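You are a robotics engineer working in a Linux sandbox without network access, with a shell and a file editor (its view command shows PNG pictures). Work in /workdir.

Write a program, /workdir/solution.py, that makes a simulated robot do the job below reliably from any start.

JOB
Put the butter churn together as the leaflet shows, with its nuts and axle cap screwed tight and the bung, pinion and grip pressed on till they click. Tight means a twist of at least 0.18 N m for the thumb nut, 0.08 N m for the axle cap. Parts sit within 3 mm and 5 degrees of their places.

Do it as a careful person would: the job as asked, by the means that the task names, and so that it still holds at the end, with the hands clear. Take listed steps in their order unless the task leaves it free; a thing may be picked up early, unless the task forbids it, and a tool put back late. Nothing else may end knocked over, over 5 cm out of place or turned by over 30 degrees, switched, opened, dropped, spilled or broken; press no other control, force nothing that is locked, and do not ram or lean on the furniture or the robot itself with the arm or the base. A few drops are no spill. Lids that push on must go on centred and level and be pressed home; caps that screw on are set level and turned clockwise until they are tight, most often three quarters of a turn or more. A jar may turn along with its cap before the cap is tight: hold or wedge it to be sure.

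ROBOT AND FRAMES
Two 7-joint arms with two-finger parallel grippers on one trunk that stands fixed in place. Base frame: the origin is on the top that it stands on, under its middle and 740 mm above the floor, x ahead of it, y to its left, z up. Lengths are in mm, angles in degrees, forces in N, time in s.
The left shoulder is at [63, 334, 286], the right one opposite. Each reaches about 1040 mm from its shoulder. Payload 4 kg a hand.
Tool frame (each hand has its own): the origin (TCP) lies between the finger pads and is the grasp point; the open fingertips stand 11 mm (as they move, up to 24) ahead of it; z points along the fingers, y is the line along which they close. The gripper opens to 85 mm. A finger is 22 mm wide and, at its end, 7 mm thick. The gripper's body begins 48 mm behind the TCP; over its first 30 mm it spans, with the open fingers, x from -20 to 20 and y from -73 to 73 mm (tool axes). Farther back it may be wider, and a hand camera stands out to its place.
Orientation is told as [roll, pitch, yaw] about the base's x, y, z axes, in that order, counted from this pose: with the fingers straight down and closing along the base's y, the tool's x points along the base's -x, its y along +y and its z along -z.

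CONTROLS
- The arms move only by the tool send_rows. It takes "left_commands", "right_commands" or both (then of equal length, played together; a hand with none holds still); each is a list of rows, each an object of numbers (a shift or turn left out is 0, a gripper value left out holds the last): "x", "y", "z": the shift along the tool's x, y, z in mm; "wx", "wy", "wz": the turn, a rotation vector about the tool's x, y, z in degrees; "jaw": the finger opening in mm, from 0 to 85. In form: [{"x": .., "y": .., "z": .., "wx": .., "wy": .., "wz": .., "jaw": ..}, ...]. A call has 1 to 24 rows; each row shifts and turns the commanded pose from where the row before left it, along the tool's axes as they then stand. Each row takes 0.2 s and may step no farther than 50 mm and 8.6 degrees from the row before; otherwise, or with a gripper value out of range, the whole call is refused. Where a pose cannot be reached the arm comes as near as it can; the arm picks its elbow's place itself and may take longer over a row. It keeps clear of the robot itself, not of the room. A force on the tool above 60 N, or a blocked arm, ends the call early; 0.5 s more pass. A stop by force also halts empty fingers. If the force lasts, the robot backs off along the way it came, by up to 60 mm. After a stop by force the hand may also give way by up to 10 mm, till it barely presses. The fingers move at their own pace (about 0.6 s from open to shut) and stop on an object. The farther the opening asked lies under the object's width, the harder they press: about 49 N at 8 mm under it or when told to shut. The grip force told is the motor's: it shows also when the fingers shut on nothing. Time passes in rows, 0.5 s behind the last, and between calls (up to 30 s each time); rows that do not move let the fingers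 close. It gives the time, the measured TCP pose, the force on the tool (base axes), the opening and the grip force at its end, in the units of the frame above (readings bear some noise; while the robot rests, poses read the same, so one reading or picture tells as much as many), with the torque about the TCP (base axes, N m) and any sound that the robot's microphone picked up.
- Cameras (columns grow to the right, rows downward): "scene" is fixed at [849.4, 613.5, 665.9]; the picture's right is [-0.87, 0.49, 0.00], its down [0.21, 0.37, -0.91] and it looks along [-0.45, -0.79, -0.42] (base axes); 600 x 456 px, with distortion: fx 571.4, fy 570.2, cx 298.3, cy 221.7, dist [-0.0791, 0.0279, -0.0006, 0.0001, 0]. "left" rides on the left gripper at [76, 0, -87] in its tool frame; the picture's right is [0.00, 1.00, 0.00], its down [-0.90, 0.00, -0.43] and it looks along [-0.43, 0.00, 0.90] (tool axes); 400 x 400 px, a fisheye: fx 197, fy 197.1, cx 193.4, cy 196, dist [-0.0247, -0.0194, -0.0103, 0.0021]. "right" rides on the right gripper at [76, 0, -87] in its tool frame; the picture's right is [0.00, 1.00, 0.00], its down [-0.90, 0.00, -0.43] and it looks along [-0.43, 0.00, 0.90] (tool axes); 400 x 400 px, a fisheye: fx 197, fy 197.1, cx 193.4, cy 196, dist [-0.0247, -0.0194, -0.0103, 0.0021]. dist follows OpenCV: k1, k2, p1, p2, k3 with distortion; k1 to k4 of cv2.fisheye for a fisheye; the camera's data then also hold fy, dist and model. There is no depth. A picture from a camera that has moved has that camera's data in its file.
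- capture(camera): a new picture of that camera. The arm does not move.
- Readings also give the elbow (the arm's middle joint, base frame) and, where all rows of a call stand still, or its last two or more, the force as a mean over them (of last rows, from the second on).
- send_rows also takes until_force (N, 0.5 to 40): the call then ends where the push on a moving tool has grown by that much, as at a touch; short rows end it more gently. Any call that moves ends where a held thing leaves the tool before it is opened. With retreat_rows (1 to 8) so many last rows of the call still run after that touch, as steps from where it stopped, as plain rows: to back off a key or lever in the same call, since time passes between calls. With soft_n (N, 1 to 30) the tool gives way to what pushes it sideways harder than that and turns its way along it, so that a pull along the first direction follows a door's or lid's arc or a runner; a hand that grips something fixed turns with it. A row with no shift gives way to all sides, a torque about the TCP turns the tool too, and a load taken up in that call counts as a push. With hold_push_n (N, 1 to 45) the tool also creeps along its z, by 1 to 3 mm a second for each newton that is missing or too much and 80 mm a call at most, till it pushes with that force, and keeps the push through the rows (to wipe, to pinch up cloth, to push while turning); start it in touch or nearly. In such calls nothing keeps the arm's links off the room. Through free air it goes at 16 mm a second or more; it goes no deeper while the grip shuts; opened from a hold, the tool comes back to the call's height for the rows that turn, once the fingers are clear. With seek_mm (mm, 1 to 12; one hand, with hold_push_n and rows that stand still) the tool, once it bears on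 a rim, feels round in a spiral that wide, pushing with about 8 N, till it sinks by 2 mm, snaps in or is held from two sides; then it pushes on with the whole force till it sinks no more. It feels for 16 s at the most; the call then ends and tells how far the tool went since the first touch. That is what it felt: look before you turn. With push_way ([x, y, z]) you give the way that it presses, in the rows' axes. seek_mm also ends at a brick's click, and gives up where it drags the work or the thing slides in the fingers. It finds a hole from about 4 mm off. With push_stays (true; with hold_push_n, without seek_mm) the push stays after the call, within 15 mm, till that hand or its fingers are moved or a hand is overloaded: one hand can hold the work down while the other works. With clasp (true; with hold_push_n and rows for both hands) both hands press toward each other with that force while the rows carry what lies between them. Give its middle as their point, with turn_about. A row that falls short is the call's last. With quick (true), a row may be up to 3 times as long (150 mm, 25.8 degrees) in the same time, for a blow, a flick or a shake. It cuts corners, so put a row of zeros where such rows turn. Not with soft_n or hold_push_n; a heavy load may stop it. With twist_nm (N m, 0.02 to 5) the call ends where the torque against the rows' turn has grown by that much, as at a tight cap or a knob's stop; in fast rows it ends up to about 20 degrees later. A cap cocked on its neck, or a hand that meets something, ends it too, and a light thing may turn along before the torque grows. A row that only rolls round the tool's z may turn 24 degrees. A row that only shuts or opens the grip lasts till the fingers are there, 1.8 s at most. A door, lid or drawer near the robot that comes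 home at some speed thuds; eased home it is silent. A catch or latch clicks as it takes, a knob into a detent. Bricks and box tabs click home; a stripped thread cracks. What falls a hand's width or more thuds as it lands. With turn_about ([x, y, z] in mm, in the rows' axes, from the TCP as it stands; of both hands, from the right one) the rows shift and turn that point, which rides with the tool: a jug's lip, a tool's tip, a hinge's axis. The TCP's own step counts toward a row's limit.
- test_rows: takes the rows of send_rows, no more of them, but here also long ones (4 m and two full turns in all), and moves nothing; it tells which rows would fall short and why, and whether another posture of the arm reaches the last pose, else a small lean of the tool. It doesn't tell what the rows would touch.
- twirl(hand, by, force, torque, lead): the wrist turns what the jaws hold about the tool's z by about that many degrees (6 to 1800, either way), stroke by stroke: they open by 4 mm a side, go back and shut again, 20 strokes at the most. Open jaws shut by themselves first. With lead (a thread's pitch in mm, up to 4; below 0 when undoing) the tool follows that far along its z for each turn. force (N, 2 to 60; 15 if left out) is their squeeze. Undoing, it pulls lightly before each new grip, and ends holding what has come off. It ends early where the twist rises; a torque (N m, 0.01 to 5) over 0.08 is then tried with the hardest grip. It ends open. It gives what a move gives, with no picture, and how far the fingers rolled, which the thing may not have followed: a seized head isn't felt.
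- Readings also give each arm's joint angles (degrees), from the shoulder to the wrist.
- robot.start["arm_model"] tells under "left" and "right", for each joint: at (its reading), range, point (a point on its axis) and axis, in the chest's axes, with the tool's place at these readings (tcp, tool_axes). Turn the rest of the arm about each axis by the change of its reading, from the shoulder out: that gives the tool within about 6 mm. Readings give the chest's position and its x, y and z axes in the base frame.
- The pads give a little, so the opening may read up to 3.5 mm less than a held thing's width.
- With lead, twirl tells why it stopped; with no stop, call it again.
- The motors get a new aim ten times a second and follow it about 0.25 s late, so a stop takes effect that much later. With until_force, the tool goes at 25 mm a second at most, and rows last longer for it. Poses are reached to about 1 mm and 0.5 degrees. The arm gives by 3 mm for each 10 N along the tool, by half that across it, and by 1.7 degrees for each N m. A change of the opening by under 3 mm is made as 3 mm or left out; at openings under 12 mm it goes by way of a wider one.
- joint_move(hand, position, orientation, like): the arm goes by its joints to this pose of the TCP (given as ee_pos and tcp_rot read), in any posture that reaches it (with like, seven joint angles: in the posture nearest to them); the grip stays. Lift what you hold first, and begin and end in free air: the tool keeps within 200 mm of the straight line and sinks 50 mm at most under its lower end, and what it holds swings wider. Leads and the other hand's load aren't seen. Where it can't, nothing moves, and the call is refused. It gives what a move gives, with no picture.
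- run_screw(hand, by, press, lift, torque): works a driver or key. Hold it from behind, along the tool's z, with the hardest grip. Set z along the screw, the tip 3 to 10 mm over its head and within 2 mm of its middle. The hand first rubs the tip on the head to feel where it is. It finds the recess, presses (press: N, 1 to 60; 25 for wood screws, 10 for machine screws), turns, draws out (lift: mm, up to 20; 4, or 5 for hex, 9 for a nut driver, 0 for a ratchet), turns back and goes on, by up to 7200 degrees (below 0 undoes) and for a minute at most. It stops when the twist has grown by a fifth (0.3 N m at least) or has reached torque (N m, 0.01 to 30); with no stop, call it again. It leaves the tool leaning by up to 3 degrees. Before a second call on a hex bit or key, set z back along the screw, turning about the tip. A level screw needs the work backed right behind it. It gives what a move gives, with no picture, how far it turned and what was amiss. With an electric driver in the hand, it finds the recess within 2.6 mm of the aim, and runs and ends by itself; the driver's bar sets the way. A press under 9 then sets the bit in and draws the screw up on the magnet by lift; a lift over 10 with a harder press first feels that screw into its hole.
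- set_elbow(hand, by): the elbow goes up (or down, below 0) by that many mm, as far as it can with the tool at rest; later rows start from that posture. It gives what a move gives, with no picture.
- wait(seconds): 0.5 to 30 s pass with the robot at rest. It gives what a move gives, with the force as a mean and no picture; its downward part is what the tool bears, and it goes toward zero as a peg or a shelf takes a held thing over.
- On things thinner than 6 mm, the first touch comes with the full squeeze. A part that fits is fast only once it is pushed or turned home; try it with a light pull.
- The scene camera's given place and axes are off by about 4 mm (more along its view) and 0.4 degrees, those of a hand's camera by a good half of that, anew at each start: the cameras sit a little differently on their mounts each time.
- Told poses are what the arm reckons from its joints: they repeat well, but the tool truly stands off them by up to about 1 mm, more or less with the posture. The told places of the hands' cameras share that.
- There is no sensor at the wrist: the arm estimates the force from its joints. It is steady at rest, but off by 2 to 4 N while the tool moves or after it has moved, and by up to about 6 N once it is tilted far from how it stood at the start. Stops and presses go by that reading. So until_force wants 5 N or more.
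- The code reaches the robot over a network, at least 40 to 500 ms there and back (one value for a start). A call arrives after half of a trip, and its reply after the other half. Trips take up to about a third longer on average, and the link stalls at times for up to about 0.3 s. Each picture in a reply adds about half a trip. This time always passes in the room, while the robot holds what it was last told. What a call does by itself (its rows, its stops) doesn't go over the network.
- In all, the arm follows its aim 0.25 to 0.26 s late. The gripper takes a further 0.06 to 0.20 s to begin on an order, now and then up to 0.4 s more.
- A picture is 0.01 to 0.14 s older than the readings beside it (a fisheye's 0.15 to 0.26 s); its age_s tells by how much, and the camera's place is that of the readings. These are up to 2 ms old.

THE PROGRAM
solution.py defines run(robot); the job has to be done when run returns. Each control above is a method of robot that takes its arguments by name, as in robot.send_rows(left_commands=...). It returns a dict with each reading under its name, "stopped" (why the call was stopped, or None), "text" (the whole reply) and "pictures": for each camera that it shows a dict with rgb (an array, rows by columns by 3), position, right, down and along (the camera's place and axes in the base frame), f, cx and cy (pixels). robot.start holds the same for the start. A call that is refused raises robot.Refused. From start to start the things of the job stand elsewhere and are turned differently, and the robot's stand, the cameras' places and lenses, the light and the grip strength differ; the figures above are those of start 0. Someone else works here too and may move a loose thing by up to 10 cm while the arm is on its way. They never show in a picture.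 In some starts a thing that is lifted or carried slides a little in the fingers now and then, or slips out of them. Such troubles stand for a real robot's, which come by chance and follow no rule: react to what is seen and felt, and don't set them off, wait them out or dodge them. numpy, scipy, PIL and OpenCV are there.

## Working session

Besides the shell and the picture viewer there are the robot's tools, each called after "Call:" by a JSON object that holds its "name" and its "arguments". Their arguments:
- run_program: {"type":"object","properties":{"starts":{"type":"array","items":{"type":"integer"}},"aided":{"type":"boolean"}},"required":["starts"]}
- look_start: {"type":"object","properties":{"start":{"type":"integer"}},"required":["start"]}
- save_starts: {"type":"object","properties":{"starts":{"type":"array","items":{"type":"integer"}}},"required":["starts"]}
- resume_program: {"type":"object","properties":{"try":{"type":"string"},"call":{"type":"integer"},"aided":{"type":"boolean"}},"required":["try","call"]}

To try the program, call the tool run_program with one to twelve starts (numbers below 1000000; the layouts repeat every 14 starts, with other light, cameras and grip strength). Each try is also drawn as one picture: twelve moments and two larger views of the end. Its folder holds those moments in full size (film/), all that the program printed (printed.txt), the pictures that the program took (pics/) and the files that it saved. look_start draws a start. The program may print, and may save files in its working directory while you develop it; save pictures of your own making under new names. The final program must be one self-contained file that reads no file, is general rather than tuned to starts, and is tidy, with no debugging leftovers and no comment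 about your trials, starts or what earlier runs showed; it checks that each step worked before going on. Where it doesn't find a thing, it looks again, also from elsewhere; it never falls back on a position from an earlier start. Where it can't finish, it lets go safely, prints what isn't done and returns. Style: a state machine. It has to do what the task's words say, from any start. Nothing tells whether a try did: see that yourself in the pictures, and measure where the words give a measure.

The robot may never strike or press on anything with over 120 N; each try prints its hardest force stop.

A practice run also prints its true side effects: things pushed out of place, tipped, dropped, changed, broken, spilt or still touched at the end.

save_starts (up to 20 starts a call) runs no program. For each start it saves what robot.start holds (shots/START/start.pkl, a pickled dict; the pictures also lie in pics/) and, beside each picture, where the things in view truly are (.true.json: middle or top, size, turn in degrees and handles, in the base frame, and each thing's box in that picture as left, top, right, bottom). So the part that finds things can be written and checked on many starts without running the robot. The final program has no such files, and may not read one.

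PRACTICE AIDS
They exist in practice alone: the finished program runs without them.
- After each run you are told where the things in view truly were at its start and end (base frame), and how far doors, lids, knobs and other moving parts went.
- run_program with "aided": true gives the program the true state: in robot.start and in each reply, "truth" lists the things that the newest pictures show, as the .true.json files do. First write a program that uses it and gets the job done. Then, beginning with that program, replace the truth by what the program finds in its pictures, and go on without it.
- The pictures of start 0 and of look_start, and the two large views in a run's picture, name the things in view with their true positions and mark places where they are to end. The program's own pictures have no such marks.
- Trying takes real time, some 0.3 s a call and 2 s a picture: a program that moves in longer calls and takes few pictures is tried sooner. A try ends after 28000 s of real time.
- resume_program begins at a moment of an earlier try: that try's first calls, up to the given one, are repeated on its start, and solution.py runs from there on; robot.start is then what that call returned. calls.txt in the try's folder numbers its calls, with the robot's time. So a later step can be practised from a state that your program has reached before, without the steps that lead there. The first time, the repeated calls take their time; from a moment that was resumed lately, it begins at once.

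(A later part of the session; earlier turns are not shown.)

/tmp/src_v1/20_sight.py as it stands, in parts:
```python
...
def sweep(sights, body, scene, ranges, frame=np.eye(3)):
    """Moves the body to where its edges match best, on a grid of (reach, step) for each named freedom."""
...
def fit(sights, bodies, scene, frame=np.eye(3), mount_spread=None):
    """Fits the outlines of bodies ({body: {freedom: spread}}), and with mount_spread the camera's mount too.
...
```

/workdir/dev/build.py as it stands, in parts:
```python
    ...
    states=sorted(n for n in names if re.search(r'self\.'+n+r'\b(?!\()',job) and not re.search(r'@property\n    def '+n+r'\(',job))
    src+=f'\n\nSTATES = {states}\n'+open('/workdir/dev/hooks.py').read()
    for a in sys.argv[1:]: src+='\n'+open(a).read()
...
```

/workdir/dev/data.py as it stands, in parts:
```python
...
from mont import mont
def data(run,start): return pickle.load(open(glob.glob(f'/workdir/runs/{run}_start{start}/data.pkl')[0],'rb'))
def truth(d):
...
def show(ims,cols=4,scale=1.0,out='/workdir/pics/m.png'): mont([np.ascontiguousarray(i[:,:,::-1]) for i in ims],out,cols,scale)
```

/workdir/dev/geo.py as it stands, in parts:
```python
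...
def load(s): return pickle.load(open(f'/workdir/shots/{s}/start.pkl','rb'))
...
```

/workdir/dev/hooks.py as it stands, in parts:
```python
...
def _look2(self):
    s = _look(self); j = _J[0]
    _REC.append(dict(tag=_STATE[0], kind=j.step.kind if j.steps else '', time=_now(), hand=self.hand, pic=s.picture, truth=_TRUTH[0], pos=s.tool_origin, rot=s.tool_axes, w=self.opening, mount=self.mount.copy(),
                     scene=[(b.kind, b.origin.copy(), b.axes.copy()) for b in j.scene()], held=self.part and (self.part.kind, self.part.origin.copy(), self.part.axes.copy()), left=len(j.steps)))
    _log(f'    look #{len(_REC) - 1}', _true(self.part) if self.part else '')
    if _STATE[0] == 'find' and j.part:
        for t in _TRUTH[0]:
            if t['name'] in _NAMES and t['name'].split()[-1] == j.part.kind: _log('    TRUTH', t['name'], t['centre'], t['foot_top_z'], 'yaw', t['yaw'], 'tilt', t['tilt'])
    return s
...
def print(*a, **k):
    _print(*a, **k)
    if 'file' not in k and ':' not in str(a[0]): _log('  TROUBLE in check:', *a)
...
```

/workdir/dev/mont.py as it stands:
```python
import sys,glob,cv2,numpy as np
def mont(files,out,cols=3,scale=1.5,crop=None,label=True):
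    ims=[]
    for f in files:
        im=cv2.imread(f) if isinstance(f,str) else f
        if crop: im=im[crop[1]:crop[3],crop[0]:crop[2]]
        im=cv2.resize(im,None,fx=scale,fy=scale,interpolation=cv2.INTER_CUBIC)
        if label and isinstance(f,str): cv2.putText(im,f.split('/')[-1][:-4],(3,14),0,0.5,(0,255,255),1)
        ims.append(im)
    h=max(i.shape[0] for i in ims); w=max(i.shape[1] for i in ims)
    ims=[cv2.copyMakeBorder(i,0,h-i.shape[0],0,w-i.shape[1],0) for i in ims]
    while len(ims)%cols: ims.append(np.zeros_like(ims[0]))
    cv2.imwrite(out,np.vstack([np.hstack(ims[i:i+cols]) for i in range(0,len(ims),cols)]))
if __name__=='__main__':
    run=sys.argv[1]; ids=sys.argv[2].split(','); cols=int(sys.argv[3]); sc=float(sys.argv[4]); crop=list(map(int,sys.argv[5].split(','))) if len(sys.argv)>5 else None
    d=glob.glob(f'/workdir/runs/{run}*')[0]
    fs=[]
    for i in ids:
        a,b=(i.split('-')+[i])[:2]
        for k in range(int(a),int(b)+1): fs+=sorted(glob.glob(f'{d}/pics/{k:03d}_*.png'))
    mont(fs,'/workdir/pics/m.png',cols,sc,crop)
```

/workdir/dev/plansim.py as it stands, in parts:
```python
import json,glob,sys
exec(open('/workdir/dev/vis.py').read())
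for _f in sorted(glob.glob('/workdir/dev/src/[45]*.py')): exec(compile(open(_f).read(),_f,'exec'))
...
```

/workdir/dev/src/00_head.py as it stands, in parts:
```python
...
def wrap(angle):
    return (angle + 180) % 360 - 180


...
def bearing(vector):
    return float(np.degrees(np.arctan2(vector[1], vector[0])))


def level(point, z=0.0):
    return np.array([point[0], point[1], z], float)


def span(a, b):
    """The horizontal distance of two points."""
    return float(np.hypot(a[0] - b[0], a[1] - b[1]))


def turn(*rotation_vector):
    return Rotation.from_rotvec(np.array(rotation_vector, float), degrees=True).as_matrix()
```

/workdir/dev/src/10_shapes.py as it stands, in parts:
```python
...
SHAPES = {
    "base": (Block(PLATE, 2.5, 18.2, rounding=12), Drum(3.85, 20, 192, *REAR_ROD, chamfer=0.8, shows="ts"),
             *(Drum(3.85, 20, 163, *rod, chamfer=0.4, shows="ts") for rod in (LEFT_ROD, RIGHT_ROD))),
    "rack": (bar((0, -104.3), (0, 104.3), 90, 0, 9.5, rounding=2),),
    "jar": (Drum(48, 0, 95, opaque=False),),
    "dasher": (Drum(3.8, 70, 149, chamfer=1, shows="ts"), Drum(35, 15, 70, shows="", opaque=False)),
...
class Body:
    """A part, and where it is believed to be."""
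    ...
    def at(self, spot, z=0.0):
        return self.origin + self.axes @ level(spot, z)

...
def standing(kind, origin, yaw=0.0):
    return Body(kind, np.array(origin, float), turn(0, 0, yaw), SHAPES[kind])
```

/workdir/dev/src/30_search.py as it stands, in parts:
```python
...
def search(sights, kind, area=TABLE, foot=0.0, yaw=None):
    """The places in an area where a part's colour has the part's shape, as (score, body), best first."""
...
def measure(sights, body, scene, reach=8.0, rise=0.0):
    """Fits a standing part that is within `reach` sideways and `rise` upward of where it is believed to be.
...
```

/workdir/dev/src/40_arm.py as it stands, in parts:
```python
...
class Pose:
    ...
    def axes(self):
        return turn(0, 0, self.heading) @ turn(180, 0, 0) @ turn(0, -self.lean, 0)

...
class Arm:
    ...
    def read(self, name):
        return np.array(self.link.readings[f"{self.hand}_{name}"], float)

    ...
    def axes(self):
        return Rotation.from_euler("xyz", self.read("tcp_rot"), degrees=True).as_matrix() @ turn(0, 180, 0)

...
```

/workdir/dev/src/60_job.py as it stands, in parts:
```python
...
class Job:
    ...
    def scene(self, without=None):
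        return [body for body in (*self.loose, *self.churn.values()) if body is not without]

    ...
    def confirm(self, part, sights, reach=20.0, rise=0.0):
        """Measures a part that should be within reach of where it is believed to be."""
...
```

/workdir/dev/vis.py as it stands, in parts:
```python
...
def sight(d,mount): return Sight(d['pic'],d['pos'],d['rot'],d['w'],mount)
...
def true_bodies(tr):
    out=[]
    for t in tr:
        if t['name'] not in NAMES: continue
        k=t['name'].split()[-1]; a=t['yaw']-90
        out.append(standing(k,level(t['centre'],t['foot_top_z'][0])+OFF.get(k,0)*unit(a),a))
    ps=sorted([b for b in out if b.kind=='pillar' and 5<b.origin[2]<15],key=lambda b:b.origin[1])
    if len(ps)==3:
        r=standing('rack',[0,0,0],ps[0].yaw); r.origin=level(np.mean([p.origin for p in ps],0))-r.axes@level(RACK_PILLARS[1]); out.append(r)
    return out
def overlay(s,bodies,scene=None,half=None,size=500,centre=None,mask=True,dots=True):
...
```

```bash
cd /workdir && for s in 17 18; do dev/D 020_start$s '^take dasher' '^aim' 170 | head -40; done; echo; for d in runs/020_start*; do dev/S $(basename $d) | grep -A1 '^aim' | grep look | awk -v s=$(basename $d) '{print s, $0}' ; done | python3 -c "
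import sys,re
for l in sys.stdin:
    m=re.search(r'ERR \[(.*?)\]',l)
    if m:
        e=[float(x) for x in m.group(1).split()]
        if max(abs(e[0]),abs(e[1]))>2 or abs(e[2])>2.5 or 'TILT' in l: print(l.strip())
"
```

```text
take dasher t=136.9
 . 142.8 24 [91.7 -501.7 240.] h-135.2 l0.5 F[-0.1 -1.3 -2.] w24.7
 . 144.4 5 [52.6 -499.3 240.] h-172.7 l0.2 F[1.7 -1.4 0.7] w24.7
 . 145.3 2 [52.8 -500.6 240.] h-172.0 l-0.1 F[1.4 -1.9 -1.2] w24.7
 . 146.1 1 [52.8 -500.5 240.] h-172.0 l-0.1 F[1.4 -1.8 -1.3] w24.7
 look #17 
 fit 0.69/38 moved [-0.7 -0.3 0.] dasher [51.6 -499.8 10.] y0.0 ERR [-1.4 0.2 0.]
 . 149.2 12 [52.2 -499.7 238.5] h-92.2 l0.0 F[-1.1 -1.6 -1.3] w24.7
 . 150.4 3 [50.8 -499.6 199.9] h-92.8 l0.3 F[0.4 -0.2 -1.6] w24.7
 . 151.2 1 [50.9 -499.8 200.1] h-92.8 l0.2 F[0.6 -0.2 -1.7] w24.7
 look #18 
 fit 0.61/60 moved [-0. 1. 0.] dasher [53. -492.8 10.] y0.0 ERR [0. 7.2 0.]
 fit 0.53/100 moved [-0. 0. 0.] dasher [53. -491.8 10.] y0.0 ERR [0. 8.2 0.]
 . 152.1 1 [52.9 -491.8 199.6] h-92.3 l-0.1 F[-1.6 -1.4 -1.1] w24.7
 . 156.0 8 uf: 9 [53.3 -491.7 162.8] h-92.3 l0.1 F[-0.9 0.8 -0.4] w24.7
 . 157.1 1 [53.1 -491.8 163.] h-92.3 l0.0 F[-0.8 0.5 -0.3] w7.6
 . 158.5 4 [52.8 -491.9 188.5] h-92.3 l0.1 F[1. -3.9 -2.8] w7.6
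carry dasher t=158.5
 . 162.7 18 [249.9 -389.7 366.9] h-4.7 l0.0 F[0.9 -2.6 -2.5] w7.6
 . 164.2 5 [248.2 -391.3 288.9] h-4.9 l0.0 F[0.6 -1.8 -0.6] w7.6
aim dasher t=164.2
take dasher t=148.4
 . 154.4 24 [104.9 -542. 241.] h-134.1 l-0.1 F[2.1 -0.4 0.9] w24.9
 . 156.1 5 [55.6 -551. 240.5] h-171.4 l0.0 F[1.5 -0.2 -1.2] w24.9
 . 157.1 2 [55.3 -551.9 239.8] h-171.2 l-0.1 F[2.2 0.1 0.1] w24.9
 . 157.9 1 [55.3 -551.9 239.9] h-171.2 l-0.1 F[2.4 0.3 0.1] w24.9
 look #17 
 fit 0.59/39 moved [-0.2 0.3 0.] dasher [51.1 -551.2 10.] y0.0 ERR [-2.9 -0.2 0.]
 . 161.1 12 [51.1 -551.1 239.7] h-91.2 l-0.1 F[1.3 -0.9 -0.7] w24.9
 . 162.3 3 [51. -551. 200.] h-91.3 l-0.2 F[0.5 -2. 0.] w24.9
 . 163.1 1 [51.1 -551. 200.2] h-91.3 l-0.3 F[0.9 -1.4 -0.6] w24.9
 look #18 
 fit 0.79/58 moved [-0. -0.8 0.] dasher [54. -555.7 10.] y0.0 ERR [0. -4.7 0.]
 fit 0.56/97 moved [-0. 0.2 0.] dasher [54. -556.5 10.] y0.0 ERR [-0. -5.5 0.]
 . 164.2 1 [53.7 -556.5 198.9] h-91.3 l0.1 F[1.7 -0.3 -0.4] w24.9
 . 166.5 8 uf: 9 [54.6 -556.1 163.] h-91.3 l0.1 F[0.4 -1. 0.2] w24.9
 . 167.3 1 [53.6 -557.3 163.] h-91.3 l0.1 F[0.2 0.1 0.8] w24.9
 . 168.1 1 [54.3 -556.3 161.9] h-91.3 l0.1 F[1.6 -0.1 1.2] w24.9
 . 169.3 1 [54.3 -556.4 162.] h-91.3 l0.1 F[1.5 -0.2 1.2] w8.0
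 . 170.8 4 [54.4 -556.3 186.5] h-91.3 l0.1 F[0.5 0.2 -0.3] w8.0
carry dasher t=170.8
 . 175.2 19 [245.9 -389.7 366.8] h2.5 l0.1 F[-0.5 -3.4 -0.8] w8.0
 . 176.8 5 [245.1 -392. 288.1] h1.9 l0.1 F[1.7 -0.9 -1.] w8.0
aim dasher t=176.8

020_start14  look #51 pillar [182.4 -386. 214.3] y88.2 ERR [-0.6 -1. 0.3] TILT 1
020_start14  look #61 pillar [283.1 -448.8 185.] y83.8 ERR [-0.9 0.2 0.] TILT 1
020_start14  look #66 bridge [247.9 -386.1 214.3] y-0.4 ERR [-1.1 -0.1 4.3] dy-0.4 TILT 3
020_start14  look #71 bush [247.9 -388. 196.7] y80.3 ERR [-1.1 -0. -0.3] TILT 1
020_start14  look #81 nut [283.3 -450. 184.6] y13.8 ERR [-1.7 -0. 0.6] TILT 1
020_start15  look #14 jar [250.4 -385. 50.4] y87.7 ERR [-0.6 -1. 0.4] TILT 1
020_start15  look #19 dasher [253.1 -386.3 137.1] y86.6 ERR [-1.9 -2.3 0.1] TILT 1
020_start15  look #24 lid [251.6 -386.4 197.5] y3.0 ERR [-0.4 -1.4 0.5] dy0.0 TILT 1
020_start15  look #30 bung [282. -385.7 151.1] y26.8 ERR [-1. -0.7 0.1] TILT 1
020_start15  look #35 pillar [185.3 -387.2 213.3] y95.2 ERR [-0.7 -2.2 0.3] TILT 1
020_start15  look #41 pillar [284.3 -322.7 185.3] y93.7 ERR [-1.7 -1.7 0.3] TILT 1
020_start15  look #46 pillar [289.7 -446.4 185.2] y97.3 ERR [-2.3 -1.4 -0.8] TILT 1
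020_start15  look #51 bridge [251. -386. 214.3] y2.5 ERR [-4. -0.5 -1.7] dy0.5
020_start15  look #56 bush [249.7 -385.9 197.6] y90.5 ERR [-2.3 -0.9 -0.4] TILT 2
020_start15  look #61 nut [282.2 -321.5 184.7] y3.6 ERR [-1.8 -0.5 0.7] TILT 2
020_start16  look #43 pillar [181.5 -399.6 214.9] y93.5 ERR [0.5 0.4 -0.1] TILT 1
020_start16  look #68 nut [280.9 -333.4 184.7] y18.2 ERR [-0.1 0.6 0.7] TILT 1
020_start17  look #19 dasher [248.5 -392.1 136.5] y87.4 ERR [-7.5 0.9 0.5]
020_start17  look #43 pillar [288.3 -332.4 185.2] y89.8 ERR [-0.7 0.6 -0.8] TILT 1
020_start17  look #53 bridge [249.2 -391.3 214.6] y-4.8 ERR [-0.7 0. 9.6] dy0.2 TILT 6
020_start17  look #59 bush [247.5 -392.7 197.4] y81.5 ERR [0.5 0.3 0.4] TILT 1
020_start17  look #73 nut [291.1 -332.2 184.8] y22.8 ERR [0.1 0.8 -0.2] TILT 1
020_start18  look #19 dasher [245.5 -391.6 136.6] y93.2 ERR [5.5 0.4 -0.4]
020_start18  look #21 dasher [242.5 -388.3 137.2] y93.5 ERR [5.5 0.7 -1.8] TILT 1
020_start18  look #62 nut [279.3 -326.6 184.9] y36.6 ERR [0.3 0.4 -0.1] TILT 1
020_start18  look #67 nut [283.9 -452. 185.4] y20.1 ERR [-0.1 0. 0.4] TILT 1
020_start21  look #14 jar [245.6 -384.1 50.1] y81.8 ERR [-0.4 -0.1 0.1] TILT 1
020_start21  look #35 pillar [182.4 -388.2 214.4] y90.6 ERR [-0.6 -0.2 -0.6] TILT 1
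020_start21  look #40 pillar [278.3 -317. 184.7] y95.0 ERR [-0.7 0. -0.3] TILT 1
020_start22  look #42 pillar [291.1 -285.4 185.3] y81.5 ERR [0.1 0.6 0.3] TILT 1
020_start23  look #26 jar [246. -395.2 50.5] y76.7 ERR [0. -1.2 1.5] TILT 1
020_start23  look #70 bush [245.8 -396.9 197.3] y81.2 ERR [0.8 0.1 -0.7] TILT 1
020_start23  look #75 nut [283.8 -334.1 184.8] y14.5 ERR [0.8 -0.1 0.8] TILT 1
020_start23  look #81 nut [281.1 -459.3 184.5] y65.8 ERR [0.1 -0.3 0.5] TILT 1
020_start24  look #19 dasher [245.4 -387.6 137.4] y92.4 ERR [0.4 -0.6 0.4] TILT 1
020_start24  look #35 pillar [179.5 -393. 213.7] y89.6 ERR [-0.5 1. -0.3] TILT 1
020_start24  look #40 pillar [276.1 -321.5 185.] y93.0 ERR [0.1 0.5 0.] TILT 1
020_start24  look #81 cap [182.9 -389.6 214.5] y26.5 ERR [-0.1 0.4 0.5] TILT 1
020_start25  look #40 pillar [288.5 -331. 185.1] y83.1 ERR [-0.5 -0. 0.1] TILT 1
020_start25  look #55 bush [248.4 -390.2 197.4] y73.8 ERR [-0.6 -0.2 0.4] TILT 2
020_start25  look #65 nut [278.1 -455. 185.] y11.9 ERR [-0.9 0. 0.] TILT 1
```

```bash
cd /workdir && dev/D 020_start14 '^take pinion' '^aim' 190 | head -50; echo -------; dev/D 020_start16 '^take dasher' '^aim' 190 | head -50
```

```text
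take pinion t=1226.2
 . 1228.7 6 [366. -334.2 239.] h-81.1 l-0.2 F[0. -0.1 0.6] w33.9
 . 1229.7 2 [366. -336.9 240.5] h-80.6 l0.2 F[-1.1 -0.2 -0.1] w33.9
 . 1230.5 1 [366. -336.8 240.4] h-80.6 l0.2 F[-1.1 -0.3 -0.2] w33.9
 look #84 
 search pinion [0.88@364,-336]
 fit 0.64/43 moved [-0.4 -0. 0.] pinion [364.8 -336.4 0.] y0.0 ERR [-1.2 -2.4 0.]
 . 1233.7 12 [364.8 -336.1 239.] h-1.1 l0.3 F[0.4 0.4 -0.6] w33.9
 . 1236.2 9 [365.2 -336.3 62.9] h-1.2 l-0.2 F[0. 0.6 0.5] w33.9
 . 1237.0 1 [365.1 -336.5 63.2] h-1.2 l-0.3 F[0. 0.6 0.6] w33.9
 look #85 
 search pinion [0.71@361,-332]
 fit 0.64/78 moved [0.5 0.3 0.] pinion [365.1 -334.4 0.] y0.0 ERR [-0.9 -0.4 0.]
 fit 0.56/121 moved [0. -0.2 0.] pinion [365.1 -334.5 0.] y0.0 ERR [-0.9 -0.5 0.]
 . 1238.0 1 [365.8 -335.6 63.3] h-1.2 l-0.3 F[0.2 0.5 -0.1] w33.9
 . 1238.8 1 [365.6 -334.2 64.3] h-1.2 l-0.3 F[-0.3 1.3 0.4] w33.9
 . 1240.7 6 uf: 9 [364.7 -334.3 38.4] h-1.2 l-0.2 F[-0.1 0.7 1.] w33.9
 . 1241.5 1 [366. -334.9 37.4] h-1.2 l0.1 F[-0.3 0.9 1.2] w33.9
 . 1242.3 1 [364.8 -333.9 36.5] h-0.8 l0.1 F[-0.1 -0.1 0.3] w33.9
 . 1243.1 1 [365.8 -334.7 36.1] h-0.8 l0.1 F[0.1 0.6 0.3] w33.9
 . 1243.9 1 [364.7 -334.3 36.1] h-1.4 l0.1 F[0.3 0.4 0.7] w33.9
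 . 1245.1 1 [365.1 -334.5 36.2] h-1.4 l0.1 F[0.3 -0.1 0.3] w19.9
 . 1246.5 4 [364.9 -334.7 60.6] h-1.3 l0.1 F[-0.7 0.1 -1.1] w19.9
carry pinion t=1246.5
 . 1247.6 10 [364.7 -334.5 157.2] h-1.3 l-0.3 F[-0.7 0.6 0.6] w0.0 @ 4 the held thing left the tool; the commanded pose is now the measured one
 TROUBLE in carry: the pinion slipped out of the fingers
recover pinion t=1247.6
 . 1248.8 1 [364.6 -334.5 157.1] h-1.4 l-0.1 F[-0.3 0.5 0.5] w33.9
 . 1250.5 5 [364.2 -334.6 240.8] h-1.4 l-0.3 F[-0.6 0.7 1.] w33.9
find pinion t=1250.5
 . 1252.9 9 [365.7 -334.6 239.8] h-55.9 l0.1 F[-1.4 0. 0.9] w59.9
 . 1253.9 2 [365. -334. 239.7] h-55.8 l0.1 F[-0.8 -0.3 1.2] w59.9
 . 1254.7 1 [365. -334. 239.7] h-55.8 l0.1 F[-0.9 -0.3 1.2] w59.9
 look #86 
 TRUTH pinion [366.0, -338.0, 12.0] [0.0, 23.0] yaw 93.0 tilt 0
 . 1258.7 16 [364.6 -334. 239.2] h54.1 l0.3 F[-0.8 0. 0.6] w59.9
 . 1259.7 2 [364.7 -335.7 240.2] h54.0 l-0.3 F[-1.2 0.3 0.1] w59.9
 . 1260.5 1 [364.7 -335.6 240.1] h54.0 l-0.3 F[-1.3 0.3 0.1] w59.9
 look #87 
 TRUTH pinion [366.0, -338.0, 12.0] [0.0, 23.0] yaw 93.0 tilt 0
 search pinion [0.88@367,-339, 0.18@479,-441, 0.16@483,-217, 0.15@481,-305]
 fit 0.64/88 moved [-0.2 0.8 0.] pinion [366.7 -337.8 0.] y0.0 ERR [0.7 0.2 0.]
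next_step pinion t=1260.5
take pinion t=1260.5
 . 1265.5 20 [366.9 -337.1 240.] h-81.4 l-0.1 F[-0.8 0.6 -0.2] w33.9
 . 1266.5 2 [366.8 -338.5 240.] h-81.3 l-0.1 F[0. 0.2 0.6] w33.9
 . 1267.3 1 [366.8 -338.4 240.] h-81.3 l-0.1 F[-0.1 0.2 0.5] w33.9
 look #88 
 search pinion [0.88@365,-340]
 fit 0.60/44 moved [0.5 0.4 0.] pinion [365.8 -339.7 0.] y0.0 ERR [-0.2 -1.7 0.]
-------
take dasher t=153.0
 . 159.3 24 [154.8 -546.9 240.7] h-131.1 l-0.2 F[0.2 3.3 3.1] w24.8
 . 160.6 3 [133. -560.6 240.7] h-152.6 l0.0 F[2.1 1.5 0.7] w24.8
 . 161.7 2 [133.6 -561.5 240.7] h-152.6 l0.0 F[-0.1 1.2 0.5] w24.8
 . 162.5 1 [133.6 -561.5 240.7] h-152.6 l0.0 F[-0.1 1.2 0.5] w24.8
 look #17 
 fit 0.64/39 moved [-0.7 -0.4 0.] dasher [131.3 -561.8 10.] y0.0 ERR [-0.7 -0.8 -0.]
 . 165.9 12 [131.3 -561.4 239.4] h-72.2 l0.1 F[3.7 1.2 1.9] w24.8
 . 167.2 3 [130.8 -561.7 199.3] h-72.4 l-0.1 F[1.3 2.3 2.4] w24.8
 . 168.1 1 [131. -561.8 199.5] h-72.4 l-0.2 F[1.5 2.4 2.4] w24.8
 look #18 
 fit 0.89/60 moved [0.2 -0.5 0.] dasher [132.2 -560.7 10.] y0.0 ERR [0.2 0.3 -0.]
 fit 0.78/99 moved [0.1 -0.1 0.] dasher [132.3 -560.8 10.] y0.0 ERR [0.3 0.2 -0.]
 . 169.2 1 [132.1 -561.3 199.3] h-72.4 l-0.2 F[1.3 1.6 2.4] w24.8
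 . 171.5 8 uf: 9 [132. -561.4 163.7] h-72.4 l-0.1 F[1.6 0.1 2.6] w24.8
 . 172.4 1 [132. -561.5 162.4] h-72.4 l-0.2 F[0.7 -0.9 1.4] w24.8
 . 173.3 1 [132.6 -560.7 161.6] h-72.5 l0.3 F[1.6 -0.3 2.5] w24.8
 . 174.4 1 [132.7 -560.7 161.5] h-72.5 l0.3 F[1.8 -0.6 2.6] w8.0
 . 175.9 4 [132.5 -560.8 186.2] h-72.5 l0.2 F[1.4 1.4 0.] w8.0
carry dasher t=175.9
 . 177.5 17 [132.5 -560.8 298.5] h-72.5 l0.1 F[0.2 2.6 -0.8] w0.0 @ 4 the held thing left the tool; the commanded pose is now the measured one
 TROUBLE in carry: the dasher slipped out of the fingers
recover dasher t=177.5
 . 178.8 1 [132.6 -560.8 298.4] h-72.4 l0.2 F[1. 2.4 0.4] w24.8
 . 179.7 1 [132.6 -560.8 298.4] h-72.4 l0.2 F[1. 2.4 0.4] w24.8
find dasher t=179.7
 . 182.2 9 [132.4 -560.8 239.9] h-17.4 l0.4 F[1.1 0.2 1.1] w59.8
 . 183.2 2 [133.6 -561.5 240.1] h-17.5 l-0.4 F[0.8 1.5 1.8] w59.8
 . 184.1 1 [133.6 -561.5 240.1] h-17.5 l-0.4 F[0.9 1.5 1.8] w59.8
 look #19 
 TRUTH paddle dasher [133.0, -561.0, 85.0] [10.0, 159.0] yaw 117.0 tilt 0
 . 188.2 16 [133.8 -562.4 240.1] h-127.5 l-0.3 F[2.1 1.4 -0.3] w59.8
 . 189.3 2 [132.7 -560.6 239.8] h-127.5 l0.3 F[2.5 0.6 0.3] w59.8
 . 190.2 1 [132.7 -560.6 239.7] h-127.4 l0.3 F[2.4 0.6 0.2] w59.8
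 look #20 
 TRUTH paddle dasher [132.0, -561.0, 85.0] [10.0, 159.0] yaw 117.0 tilt 0
 fit 0.68/78 moved [0.2 0.5 0.] dasher [133.7 -560.5 10.] y0.0 ERR [1.7 0.5 -0.]
next_step dasher t=190.2
take dasher t=190.2
 . 192.3 5 [134.1 -560.4 240.8] h-152.6 l0.2 F[-1.5 1.8 1.] w24.8
 . 193.3 2 [133.3 -560.4 239.7] h-152.0 l-0.3 F[0.8 1.5 1.2] w24.8
 . 194.2 1 [133.4 -560.4 239.7] h-152.0 l-0.3 F[0.8 1.5 1.3] w24.8
 look #21 
 fit 0.68/39 moved [-1.4 -1.1 0.] dasher [130.8 -562.4 10.] y0.0 ERR [-1.2 -1.4 -0.]
 . 197.7 12 [130.9 -562.1 239.6] h-72.3 l0.2 F[-0.1 2.5 -0.7] w24.8
 . 198.9 3 [131. -562.4 199.7] h-72.4 l-0.2 F[0.8 1.3 -0.1] w24.8
 . 199.8 1 [131.1 -562.6 199.9] h-72.4 l-0.3 F[0.8 1.3 -0.1] w24.8
 look #22 
 fit 0.85/60 moved [-0. 0.6 0.] dasher [132.3 -561. 10.] y0.0 ERR [0.3 -0. -0.]
 fit 0.78/97 moved [0.1 0.2 0.1] dasher [132.4 -561.5 7.1] y0.0 ERR [0.4 -0.5 -2.9]
```

```bash
cd /workdir && dev/D 020_start16 '^take lid' '^aim' 190 | head -50; echo -------; dev/D 020_start26 '^take jar' '^find' 190 | head -24; grep -h "thud\|heard" runs/020_start*/log.txt | sed 's/.*heard/heard/' | sort | uniq -c
```

```text
take lid t=238.7
 . 244.2 22 [245.2 -104.3 240.4] h80.1 l0.2 F[1.2 1.1 0.5] w40.2
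 . 245.3 2 [246.4 -104.3 240.6] h79.4 l-0.3 F[1. 1.4 1.1] w40.2
 . 246.2 1 [246.4 -104.2 240.6] h79.4 l-0.3 F[1. 1.5 1.1] w40.2
 look #26 
 search lid [0.86@248,-104]
 fit 0.87/214 moved [0.2 -0.4 0.] lid [246.2 -104.4 0.] y3.3 ERR [0.2 -0.4 0.] dy0.3
 . 249.7 12 [247. -104.1 238.8] h3.1 l-0.3 F[0.6 1.1 0.9] w40.2
 . 251.9 8 [245.2 -104.5 64.8] h3.6 l0.1 F[0. -0.6 0.] w40.2
 . 252.8 1 [245.4 -104.3 65.7] h3.6 l0.0 F[0.7 0. 1.3] w40.2
 look #27 
 search lid [0.83@248,-104]
 fit 0.72/405 moved [0.3 0.4 0.] lid [245.8 -104.8 0.] y4.0 ERR [-0.2 -0.8 0.] dy1.0
 fit 0.76/619 moved [0.1 0.1 0.] lid [245.9 -104.7 0.] y3.9 ERR [-0.1 -0.7 0.] dy0.9
 . 255.0 6 uf: 9 [245.3 -103.6 39.] h3.7 l0.0 F[0.3 0. 2.] w40.2
 . 255.9 1 [245.8 -104.9 37.2] h3.6 l0.0 F[-0.1 1.7 0.4] w40.2
 . 257.2 1 [245.7 -104.8 37.3] h3.7 l0.0 F[0.2 1.6 0.] w24.1
 . 258.9 4 [246.2 -105.2 62.2] h3.6 l0.0 F[0.2 -0.4 -0.7] w0.0 @ 4 the held thing left the tool; the commanded pose is now the measured one
 TROUBLE in take: the lid slipped out of the fingers
recover lid t=258.9
 . 260.2 1 [246.1 -105.3 62.1] h3.6 l0.0 F[0.2 -0.4 -0.8] w39.9
 . 262.7 9 [245.8 -105.6 241.] h3.6 l0.0 F[2.3 2.2 -0.6] w39.9
find lid t=262.7
 . 263.9 3 [246.9 -104.9 239.3] h-4.7 l0.2 F[-0.1 2.6 1.1] w59.8
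 . 265.0 2 [246.4 -104.9 240.5] h-4.5 l-0.4 F[-0.5 3.1 2.2] w59.8
 . 265.9 1 [246.5 -105. 240.3] h-4.6 l-0.3 F[-0.6 3.1 2.2] w59.8
 look #28 
 TRUTH churn lid [247.0, -105.0, 13.0] [0.0, 25.0] yaw 92.0 tilt 0
 . 270.0 16 [246.2 -104.8 240.] h105.6 l0.1 F[2.2 0.3 1.2] w59.8
 . 271.1 2 [246.2 -104.8 240.] h105.4 l0.1 F[2.1 0.3 1.2] w59.8
 . 272.0 1 [246.2 -104.9 240.] h105.4 l-0.4 F[2.8 -0.2 1.6] w59.8
 look #29 
 TRUTH churn lid [247.0, -105.0, 13.0] [0.0, 25.0] yaw 92.0 tilt 0
 search lid [0.85@248,-105, 0.34@342,13, 0.06@336,-225, 0.06@358,-195]
 fit 0.87/430 moved [-0.1 0.5 0.] lid [246.2 -105.6 0.] y2.7 ERR [-0.8 -0.6 0.] dy0.7
next_step lid t=272.0
take lid t=272.0
 . 274.1 5 [247.1 -105.6 239.9] h82.4 l0.0 F[0.6 2.2 1.] w39.9
 . 275.2 2 [246. -106.4 239.8] h82.5 l0.0 F[1.7 2.9 2.7] w39.9
 . 276.1 1 [246. -106.4 239.8] h82.5 l0.0 F[1.8 2.9 2.8] w39.9
 look #30 
 search lid [0.86@246,-106]
 fit 0.87/213 moved [0.1 0.3 0.] lid [246.3 -105.3 0.] y3.2 ERR [-0.7 -0.3 0.] dy1.2
 . 279.6 12 [246. -104.7 240.4] h3.4 l0.1 F[1.8 -0.3 0.6] w39.9
 . 281.9 8 [246.6 -105.2 64.6] h3.3 l-0.1 F[0.5 1.4 1.5] w39.9
 . 282.7 1 [246.7 -105.4 65.2] h3.4 l-0.2 F[0.6 2.1 1.2] w39.9
 look #31 
 search lid [0.82@248,-105]
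 fit 0.72/407 moved [-0.1 -0.4 0.] lid [246.2 -105.7 0.] y3.3 ERR [-0.8 -0.7 0.] dy1.3
 fit 0.77/620 moved [0. 0.1 0.] lid [246.2 -105.6 0.] y3.2 ERR [-0.8 -0.6 0.] dy1.2
-------
take jar t=104.4
 . 111.3 24 [114.4 -197.3 247.4] h-112.9 l0.6 F[0.9 0.4 2.5] w24.8 left hand out of reach, approached as far as the arm can: row 23 (row 23: the arm would meet the other arm; short by 5.0 mm
 . 112.3 4 [114.4 -197.3 247.7] h-112.8 l0.5 F[0.9 0.5 2.2] w24.8 left hand out of reach, approached as far as the arm can: row 1 (row 1: the arm would meet the other arm; short by 5.0 mm an
 . 113.4 7 [114.4 -197.2 247.6] h-112.8 l0.6 F[0.9 0.4 2.5] w24.8 left hand out of reach, approached as far as the arm can: row 1 (row 1: the arm would meet the other arm; short by 5.0 mm an
 . 114.5 1 [114.4 -197.2 247.6] h-112.8 l0.6 F[0.6 0.4 2.1] w24.8
 look #11 
 search jar [1.60@90,-208]
 fit 0.49/236 moved [-0.4 -0.5 0.] jar [89.3 -208.3 0.] y0.0 ERR [0.3 -0.3 0.]
 . 117.5 6 [133.9 -198. 239.7] h-76.9 l-0.2 F[0.6 0.1 2.2] w24.8
 . 119.5 6 [134.4 -196.8 134.8] h-77.0 l-0.1 F[0.1 -0.4 2.4] w24.8
 . 120.6 1 [134.6 -197.2 135.7] h-77.0 l-0.2 F[-0.1 0. 2.2] w24.8
 look #12 
 search jar [0.90@89,-208]
 fit 0.48/396 moved [0.3 -0.5 0.] jar [88.9 -207.3 0.] y0.0 ERR [-0.1 0.7 0.]
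 fit 0.46/633 moved [0.1 -0.3 0.] jar [89. -207.6 0.] y0.0 ERR [-0. 0.4 0.]
 . 123.8 9 uf: 9 [134.8 -197.2 93.] h-77.0 l-0.1 F[-0.3 -1. 1.9] w24.8
 . 124.9 1 [134.8 -197.4 92.5] h-77.0 l-0.2 F[-0.5 -1. 2.] w24.8
 . 126.0 1 [134. -197.3 92.7] h-77.0 l-0.1 F[0.2 -0.1 2.1] w24.8
 . 127.4 1 [133.9 -197.3 92.2] h-76.5 l-0.1 F[0.5 -0.5 2.3] w5.2
 . 129.1 4 [133.9 -197. 116.7] h-76.6 l0.2 F[0.8 -0.9 -3.1] w10.8
 TROUBLE in take: the jar slipped out of the fingers
recover jar t=129.1
 . 130.4 1 [133.8 -197.3 117.3] h-76.6 l0.1 F[-0.6 -0.9 1.6] w24.8
 . 132.8 7 [134.4 -197.3 239.8] h-76.6 l0.1 F[0.5 -1.4 0.2] w24.8
     17 heard: snap
```

```bash
cd /workdir && cat dev/data.py && cat > dev/evaltake.py <<'EOF'
import glob,sys,pickle
exec(open('/workdir/dev/vis.py').read())
for _f in sorted(glob.glob('/workdir/dev/src/[456]*.py')): exec(compile(open(_f).read(),_f,'exec'))
from collections import defaultdict
def body(k,o,a): return Body(k,o.copy(),a.copy(),SHAPES[k])
def near(tr,b): 
    c=[t for t in true_bodies(tr) if t.kind==b.kind]
    return min(c,key=lambda t:np.linalg.norm(t.origin-b.origin)) if c else None
errs=defaultdict(list)
for d in sorted(glob.glob(f'/workdir/runs/{sys.argv[1]}*')):
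    R=pickle.load(open(d+'/data.pkl','rb'))
    for i in range(len(R)-1):
        a,b=R[i],R[i+1]
        if a['tag']=='take'==b['tag'] and a['pos'][2]>225 and b['pos'][2]<225 and a['held'][0]==b['held'][0]:
            if len(sys.argv)>2 and a['held'][0] not in sys.argv[2:]: continue
            j=Job.__new__(Job); j.loose=[body(*x) for x in a['scene']]; j.churn={}
            part=body(*a['held']); ss=[sight(a,a['mount']),sight(b,b['mount'])]
            try:
                j.confirm(part,ss[:1]); j.confirm(part,ss[1:])
            except Trouble as e: print(d,i,e); continue
            t=near(b['truth'],part)
            if t is None: continue
            res=[]
            for reach in (4,10):
                p=replace(part); measure(ss,p,j.scene(),reach); e=(p.origin-t.origin)[:2]
                res+= [np.hypot(*e), wrap(p.yaw-t.yaw) if p.kind in('lid','wheel','bridge') else 0]
            errs[part.kind].append(res)
            if max(res[0],res[2])>1.6: print(d,i,part.kind,np.round(res,1))
for k,v in errs.items():
    v=abs(np.array(v)); print(k,len(v),'mean',v.mean(0).round(2),'max',v.max(0).round(2))
EOF
python3 dev/evaltake.py 020
```

```text
import pickle,glob,numpy as np,cv2,sys
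sys.path.insert(0,'/workdir/dev')
from mont import mont
def data(run,start): return pickle.load(open(glob.glob(f'/workdir/runs/{run}_start{start}/data.pkl')[0],'rb'))
def truth(d):
    o={}
    for t in d['truth']: o.setdefault(t['name'].split()[-1],[]).append(t)
    return o
def show(ims,cols=4,scale=1.0,out='/workdir/pics/m.png'): mont([np.ascontiguousarray(i[:,:,::-1]) for i in ims],out,cols,scale)Traceback (most recent call last):
  File "/workdir/dev/evaltake.py", line 14, in <module>
    if a['tag']=='take'==b['tag'] and a['pos'][2]>225 and b['pos'][2]<225 and a['held'][0]==b['held'][0]:
                                                                              ~~~~~~~~~^^^
TypeError: 'NoneType' object is not subscriptable
```

```bash
cd /workdir && python3 - <<'EOF'
s=open('dev/hooks.py').read()
s=s.replace("left=len(j.steps)))","left=len(j.steps),\n                     part=j.part and (j.part.kind, j.part.origin.copy(), j.part.axes.copy())))")
open('dev/hooks.py','w').write(s)
s=open('dev/evaltake.py').read()
s=s.replace(" and a['held'][0]==b['held'][0]:",":\n            t=min([t for t in true_bodies(a['truth']) if t.kind not in('base','rack')],key=lambda t:span(t.origin,a['pos']))\n            if span(t.origin,a['pos'])>12: continue\n            a['held']=a.get('part') or (t.kind,level(a['pos'],RACK_FOOT.get(t.kind,0) if t.origin[2]>5 else 0),t.axes)")
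open('dev/evaltake.py','w').write(s)
EOF
python3 dev/evaltake.py 020
```

```text
/workdir/runs/020_start14 27 jar [1.6 0.  1.6 0. ]
/workdir/runs/020_start14 74 nut [1.9 0.  1.9 0. ]
/workdir/runs/020_start15 17 dasher [1.9 0.  1.9 0. ]
/workdir/runs/020_start15 33 pillar [2.2 0.  2.3 0. ]
/workdir/runs/020_start15 39 pillar [1.7 0.  1.7 0. ]
/workdir/runs/020_start15 44 pillar [2.1 0.  2.1 0. ]
/workdir/runs/020_start15 59 nut [3.4 0.  3.4 0. ]
/workdir/runs/020_start16 36 bung [1.6 0.  1.6 0. ]
/workdir/runs/020_start17 62 the nut is not where it should be
/workdir/runs/020_start21 22 lid [1.7 0.9 1.7 0.9]
/workdir/runs/020_start23 63 bridge [ 1.6 -0.2  1.6 -0.2]
/workdir/runs/020_start25 11 jar [1.8 0.  1.8 0. ]
jar 7 mean [1.28 0.   1.28 0.  ] max [1.78 0.   1.78 0.  ]
dasher 11 mean [0.65 0.   0.65 0.  ] max [1.88 0.   1.88 0.  ]
lid 11 mean [0.88 0.53 0.88 0.53] max [1.71 1.22 1.71 1.22]
bung 10 mean [0.93 0.   0.93 0.  ] max [1.65 0.   1.65 0.  ]
pillar 30 mean [0.79 0.   0.79 0.  ] max [2.25 0.   2.25 0.  ]
bridge 10 mean [0.93 0.3  0.93 0.3 ] max [1.63 0.6  1.64 0.6 ]
bush 10 mean [0.6 0.  0.6 0. ] max [1.08 0.   1.09 0.  ]
nut 31 mean [0.97 0.   0.97 0.  ] max [3.39 0.   3.39 0.  ]
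pinion 14 mean [0.98 0.   0.99 0.  ] max [1.36 0.   1.36 0.  ]
wheel 9 mean [0.72 0.64 0.72 0.64] max [1.15 1.12 1.16 1.11]
cap 6 mean [0.73 0.   0.73 0.  ] max [1.24 0.   1.24 0.  ]
```

```bash
cd /workdir && cat > /tmp/t.py <<'EOF'
exec(open('/workdir/dev/vis.py').read())
ims=[]
for st,o in ((17,(51.6,-499.8,10)),(18,(51.1,-551.2,10))):
    R=data('020',st); d=R[18]; s=sight(d,d['mount']); s1=sight(R[17],d['mount'])
    scene=[Body(k,a,b,SHAPES[k]) for k,a,b in d['scene']]
    p=standing('dasher',o); print(measure([s],p,scene,6),p.origin)
    ims.append(overlay(s,[p],scene,half=60))
    q=replace(p); print(measure([s1,s],q,scene,10),q.origin)
    t=[b for b in true_bodies(d['truth']) if b.kind=='dasher'][0]; print('true',t.origin)
    ims.append(overlay(s,[t],scene,half=60)); ims.append(overlay(s1,[t],scene,half=60))
show(ims,3,0.8)
EOF
python3 /tmp/t.py
```

```text
0.6050412621971978 [  53.05 -492.81   10.  ]
0.6003474425754555 [  52.75 -499.48   10.  ]
true [  53. -500.   10.]
0.8134474736308893 [  54.22 -552.89   10.  ]
0.7021358308355015 [  54.46 -550.46   10.  ]
true [  54. -551.   10.]
```

View /workdir/pics/m.png

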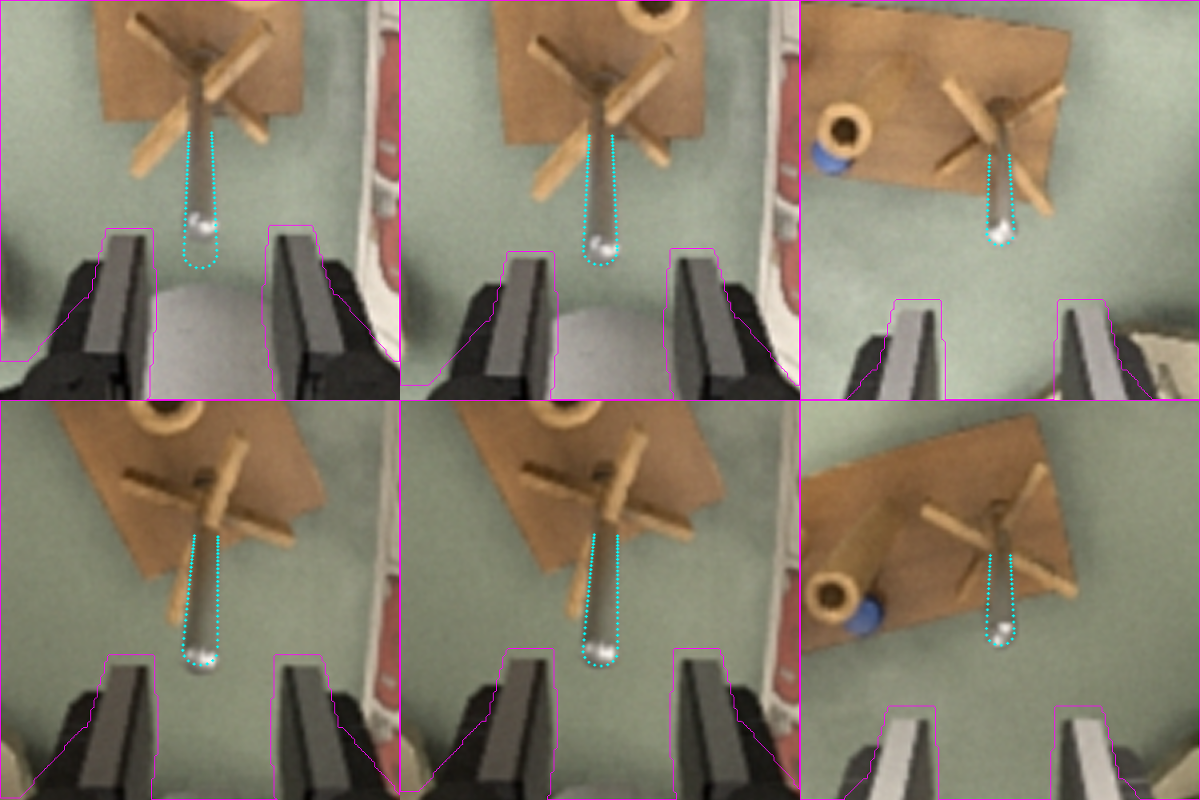

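```bash
cd /workdir && cat > dev/evalaim.py <<'EOF'
import glob,sys,pickle
exec(open('/workdir/dev/vis.py').read())
def body(k,o,a): return Body(k,o.copy(),a.copy(),SHAPES[k])
for d in sorted(glob.glob(f'/workdir/runs/{sys.argv[1]}*')):
    try: R=pickle.load(open(d+'/data.pkl','rb'))
    except Exception: continue
    for i,a in enumerate(R):
        if a['tag']=='aim' and a['held'] and a['held'][0]==sys.argv[2]:
            s=sight(a,a['mount']); scene=[body(*x) for x in a['scene']]; p=body(*a['held'])
            t=[t for t in a['truth'] if t['name'].split()[-1]==p.kind]
            if not t: continue
            t=t[0]; frame=turn(0,0,bearing(a['rot'][:,0]))
            q=replace(p); sweep([s],q,scene,{"x":(3,1),"z":(10,1),"pitch":(12,1.5)},frame)
            r=fit([s],{q:{"x":1.5,"z":2,"pitch":2,"swell":0.2}},scene,frame)
            pitch=-np.degrees(np.arcsin(q.axes[2,0]))
            print(d[-10:],i,'true tilt',t['tilt'],'low',t['foot_top_z'],'fit',np.round(r[0],2),'moved',(q.origin-p.origin).round(1),'pitch %.1f'%pitch,'front z %.1f rear top %.1f'%(q.at((48,0))[2],q.at((-78,0),18.7)[2]))
EOF
python3 dev/evalaim.py 020 bridge; python3 dev/evalaim.py 018 bridge
```

```text
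20_start14 66 true tilt 3 low [210.0, 235.0] fit [  0.62 659.  ] moved [-0.8  0.  -1.8] pitch 2.5 front z 210.5 rear top 234.6
20_start15 51 true tilt 0 low [216.0, 236.0] fit [  0.43 659.  ] moved [ 0.5  0.  -0.7] pitch 2.0 front z 211.9 rear top 235.0
20_start16 58 true tilt 0 low [214.0, 234.0] fit [  0.63 698.  ] moved [-0.4 -0.   0.3] pitch 0.1 front z 214.5 rear top 233.3
20_start17 53 true tilt 6 low [205.0, 237.0] fit [  0.45 675.  ] moved [-0.8  0.1 -5.1] pitch 6.6 front z 204.0 rear top 237.2
20_start18 52 true tilt 0 low [214.0, 234.0] fit [  0.63 721.  ] moved [-0.1 -0.   0.5] pitch -0.4 front z 215.5 rear top 233.4
20_start21 50 true tilt 0 low [214.0, 234.0] fit [  0.67 669.  ] moved [0.3 0.  0.3] pitch -0.2 front z 214.9 rear top 233.2
20_start22 52 true tilt 0 low [214.0, 233.0] fit [  0.38 669.  ] moved [-1.  -0.1 -1.6] pitch 1.1 front z 211.4 rear top 232.5
20_start23 65 true tilt 0 low [213.0, 234.0] fit [  0.45 709.  ] moved [ 0.2 -0.   2. ] pitch -1.0 front z 216.8 rear top 233.2
20_start24 50 true tilt 0 low [214.0, 233.0] fit [  0.59 690.  ] moved [-0.6 -0.1  0.4] pitch 0.1 front z 214.7 rear top 233.7
20_start25 50 true tilt 0 low [214.0, 234.0] fit [  0.56 678.  ] moved [-0.4  0.   0. ] pitch -0.1 front z 214.7 rear top 233.2
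18_start14 48 true tilt 1 low [213.0, 234.0] fit [  0.69 663.  ] moved [-0.1  0.   0.7] pitch 0.1 front z 214.6 rear top 233.4
18_start15 40 true tilt 1 low [214.0, 236.0] fit [  0.41 655.  ] moved [ 0.9  0.  -1.7] pitch 1.7 front z 212.0 rear top 234.3
18_start19 43 true tilt 0 low [214.0, 234.0] fit [  0.49 679.  ] moved [ 0.  -0.   1.2] pitch -0.6 front z 215.9 rear top 233.3
18_start22 40 true tilt 0 low [214.0, 233.0] fit [  0.61 676.  ] moved [-0.6 -0.  -0. ] pitch -0.3 front z 213.8 rear top 232.0
18_start23 41 true tilt 0 low [214.0, 234.0] fit [  0.53 700.  ] moved [ 0.3 -0.   1.9] pitch -1.3 front z 217.6 rear top 233.5
18_start24 48 true tilt 0 low [214.0, 234.0] fit [  0.64 698.  ] moved [0.7 0.1 0.1] pitch -0.2 front z 215.2 rear top 233.5
```

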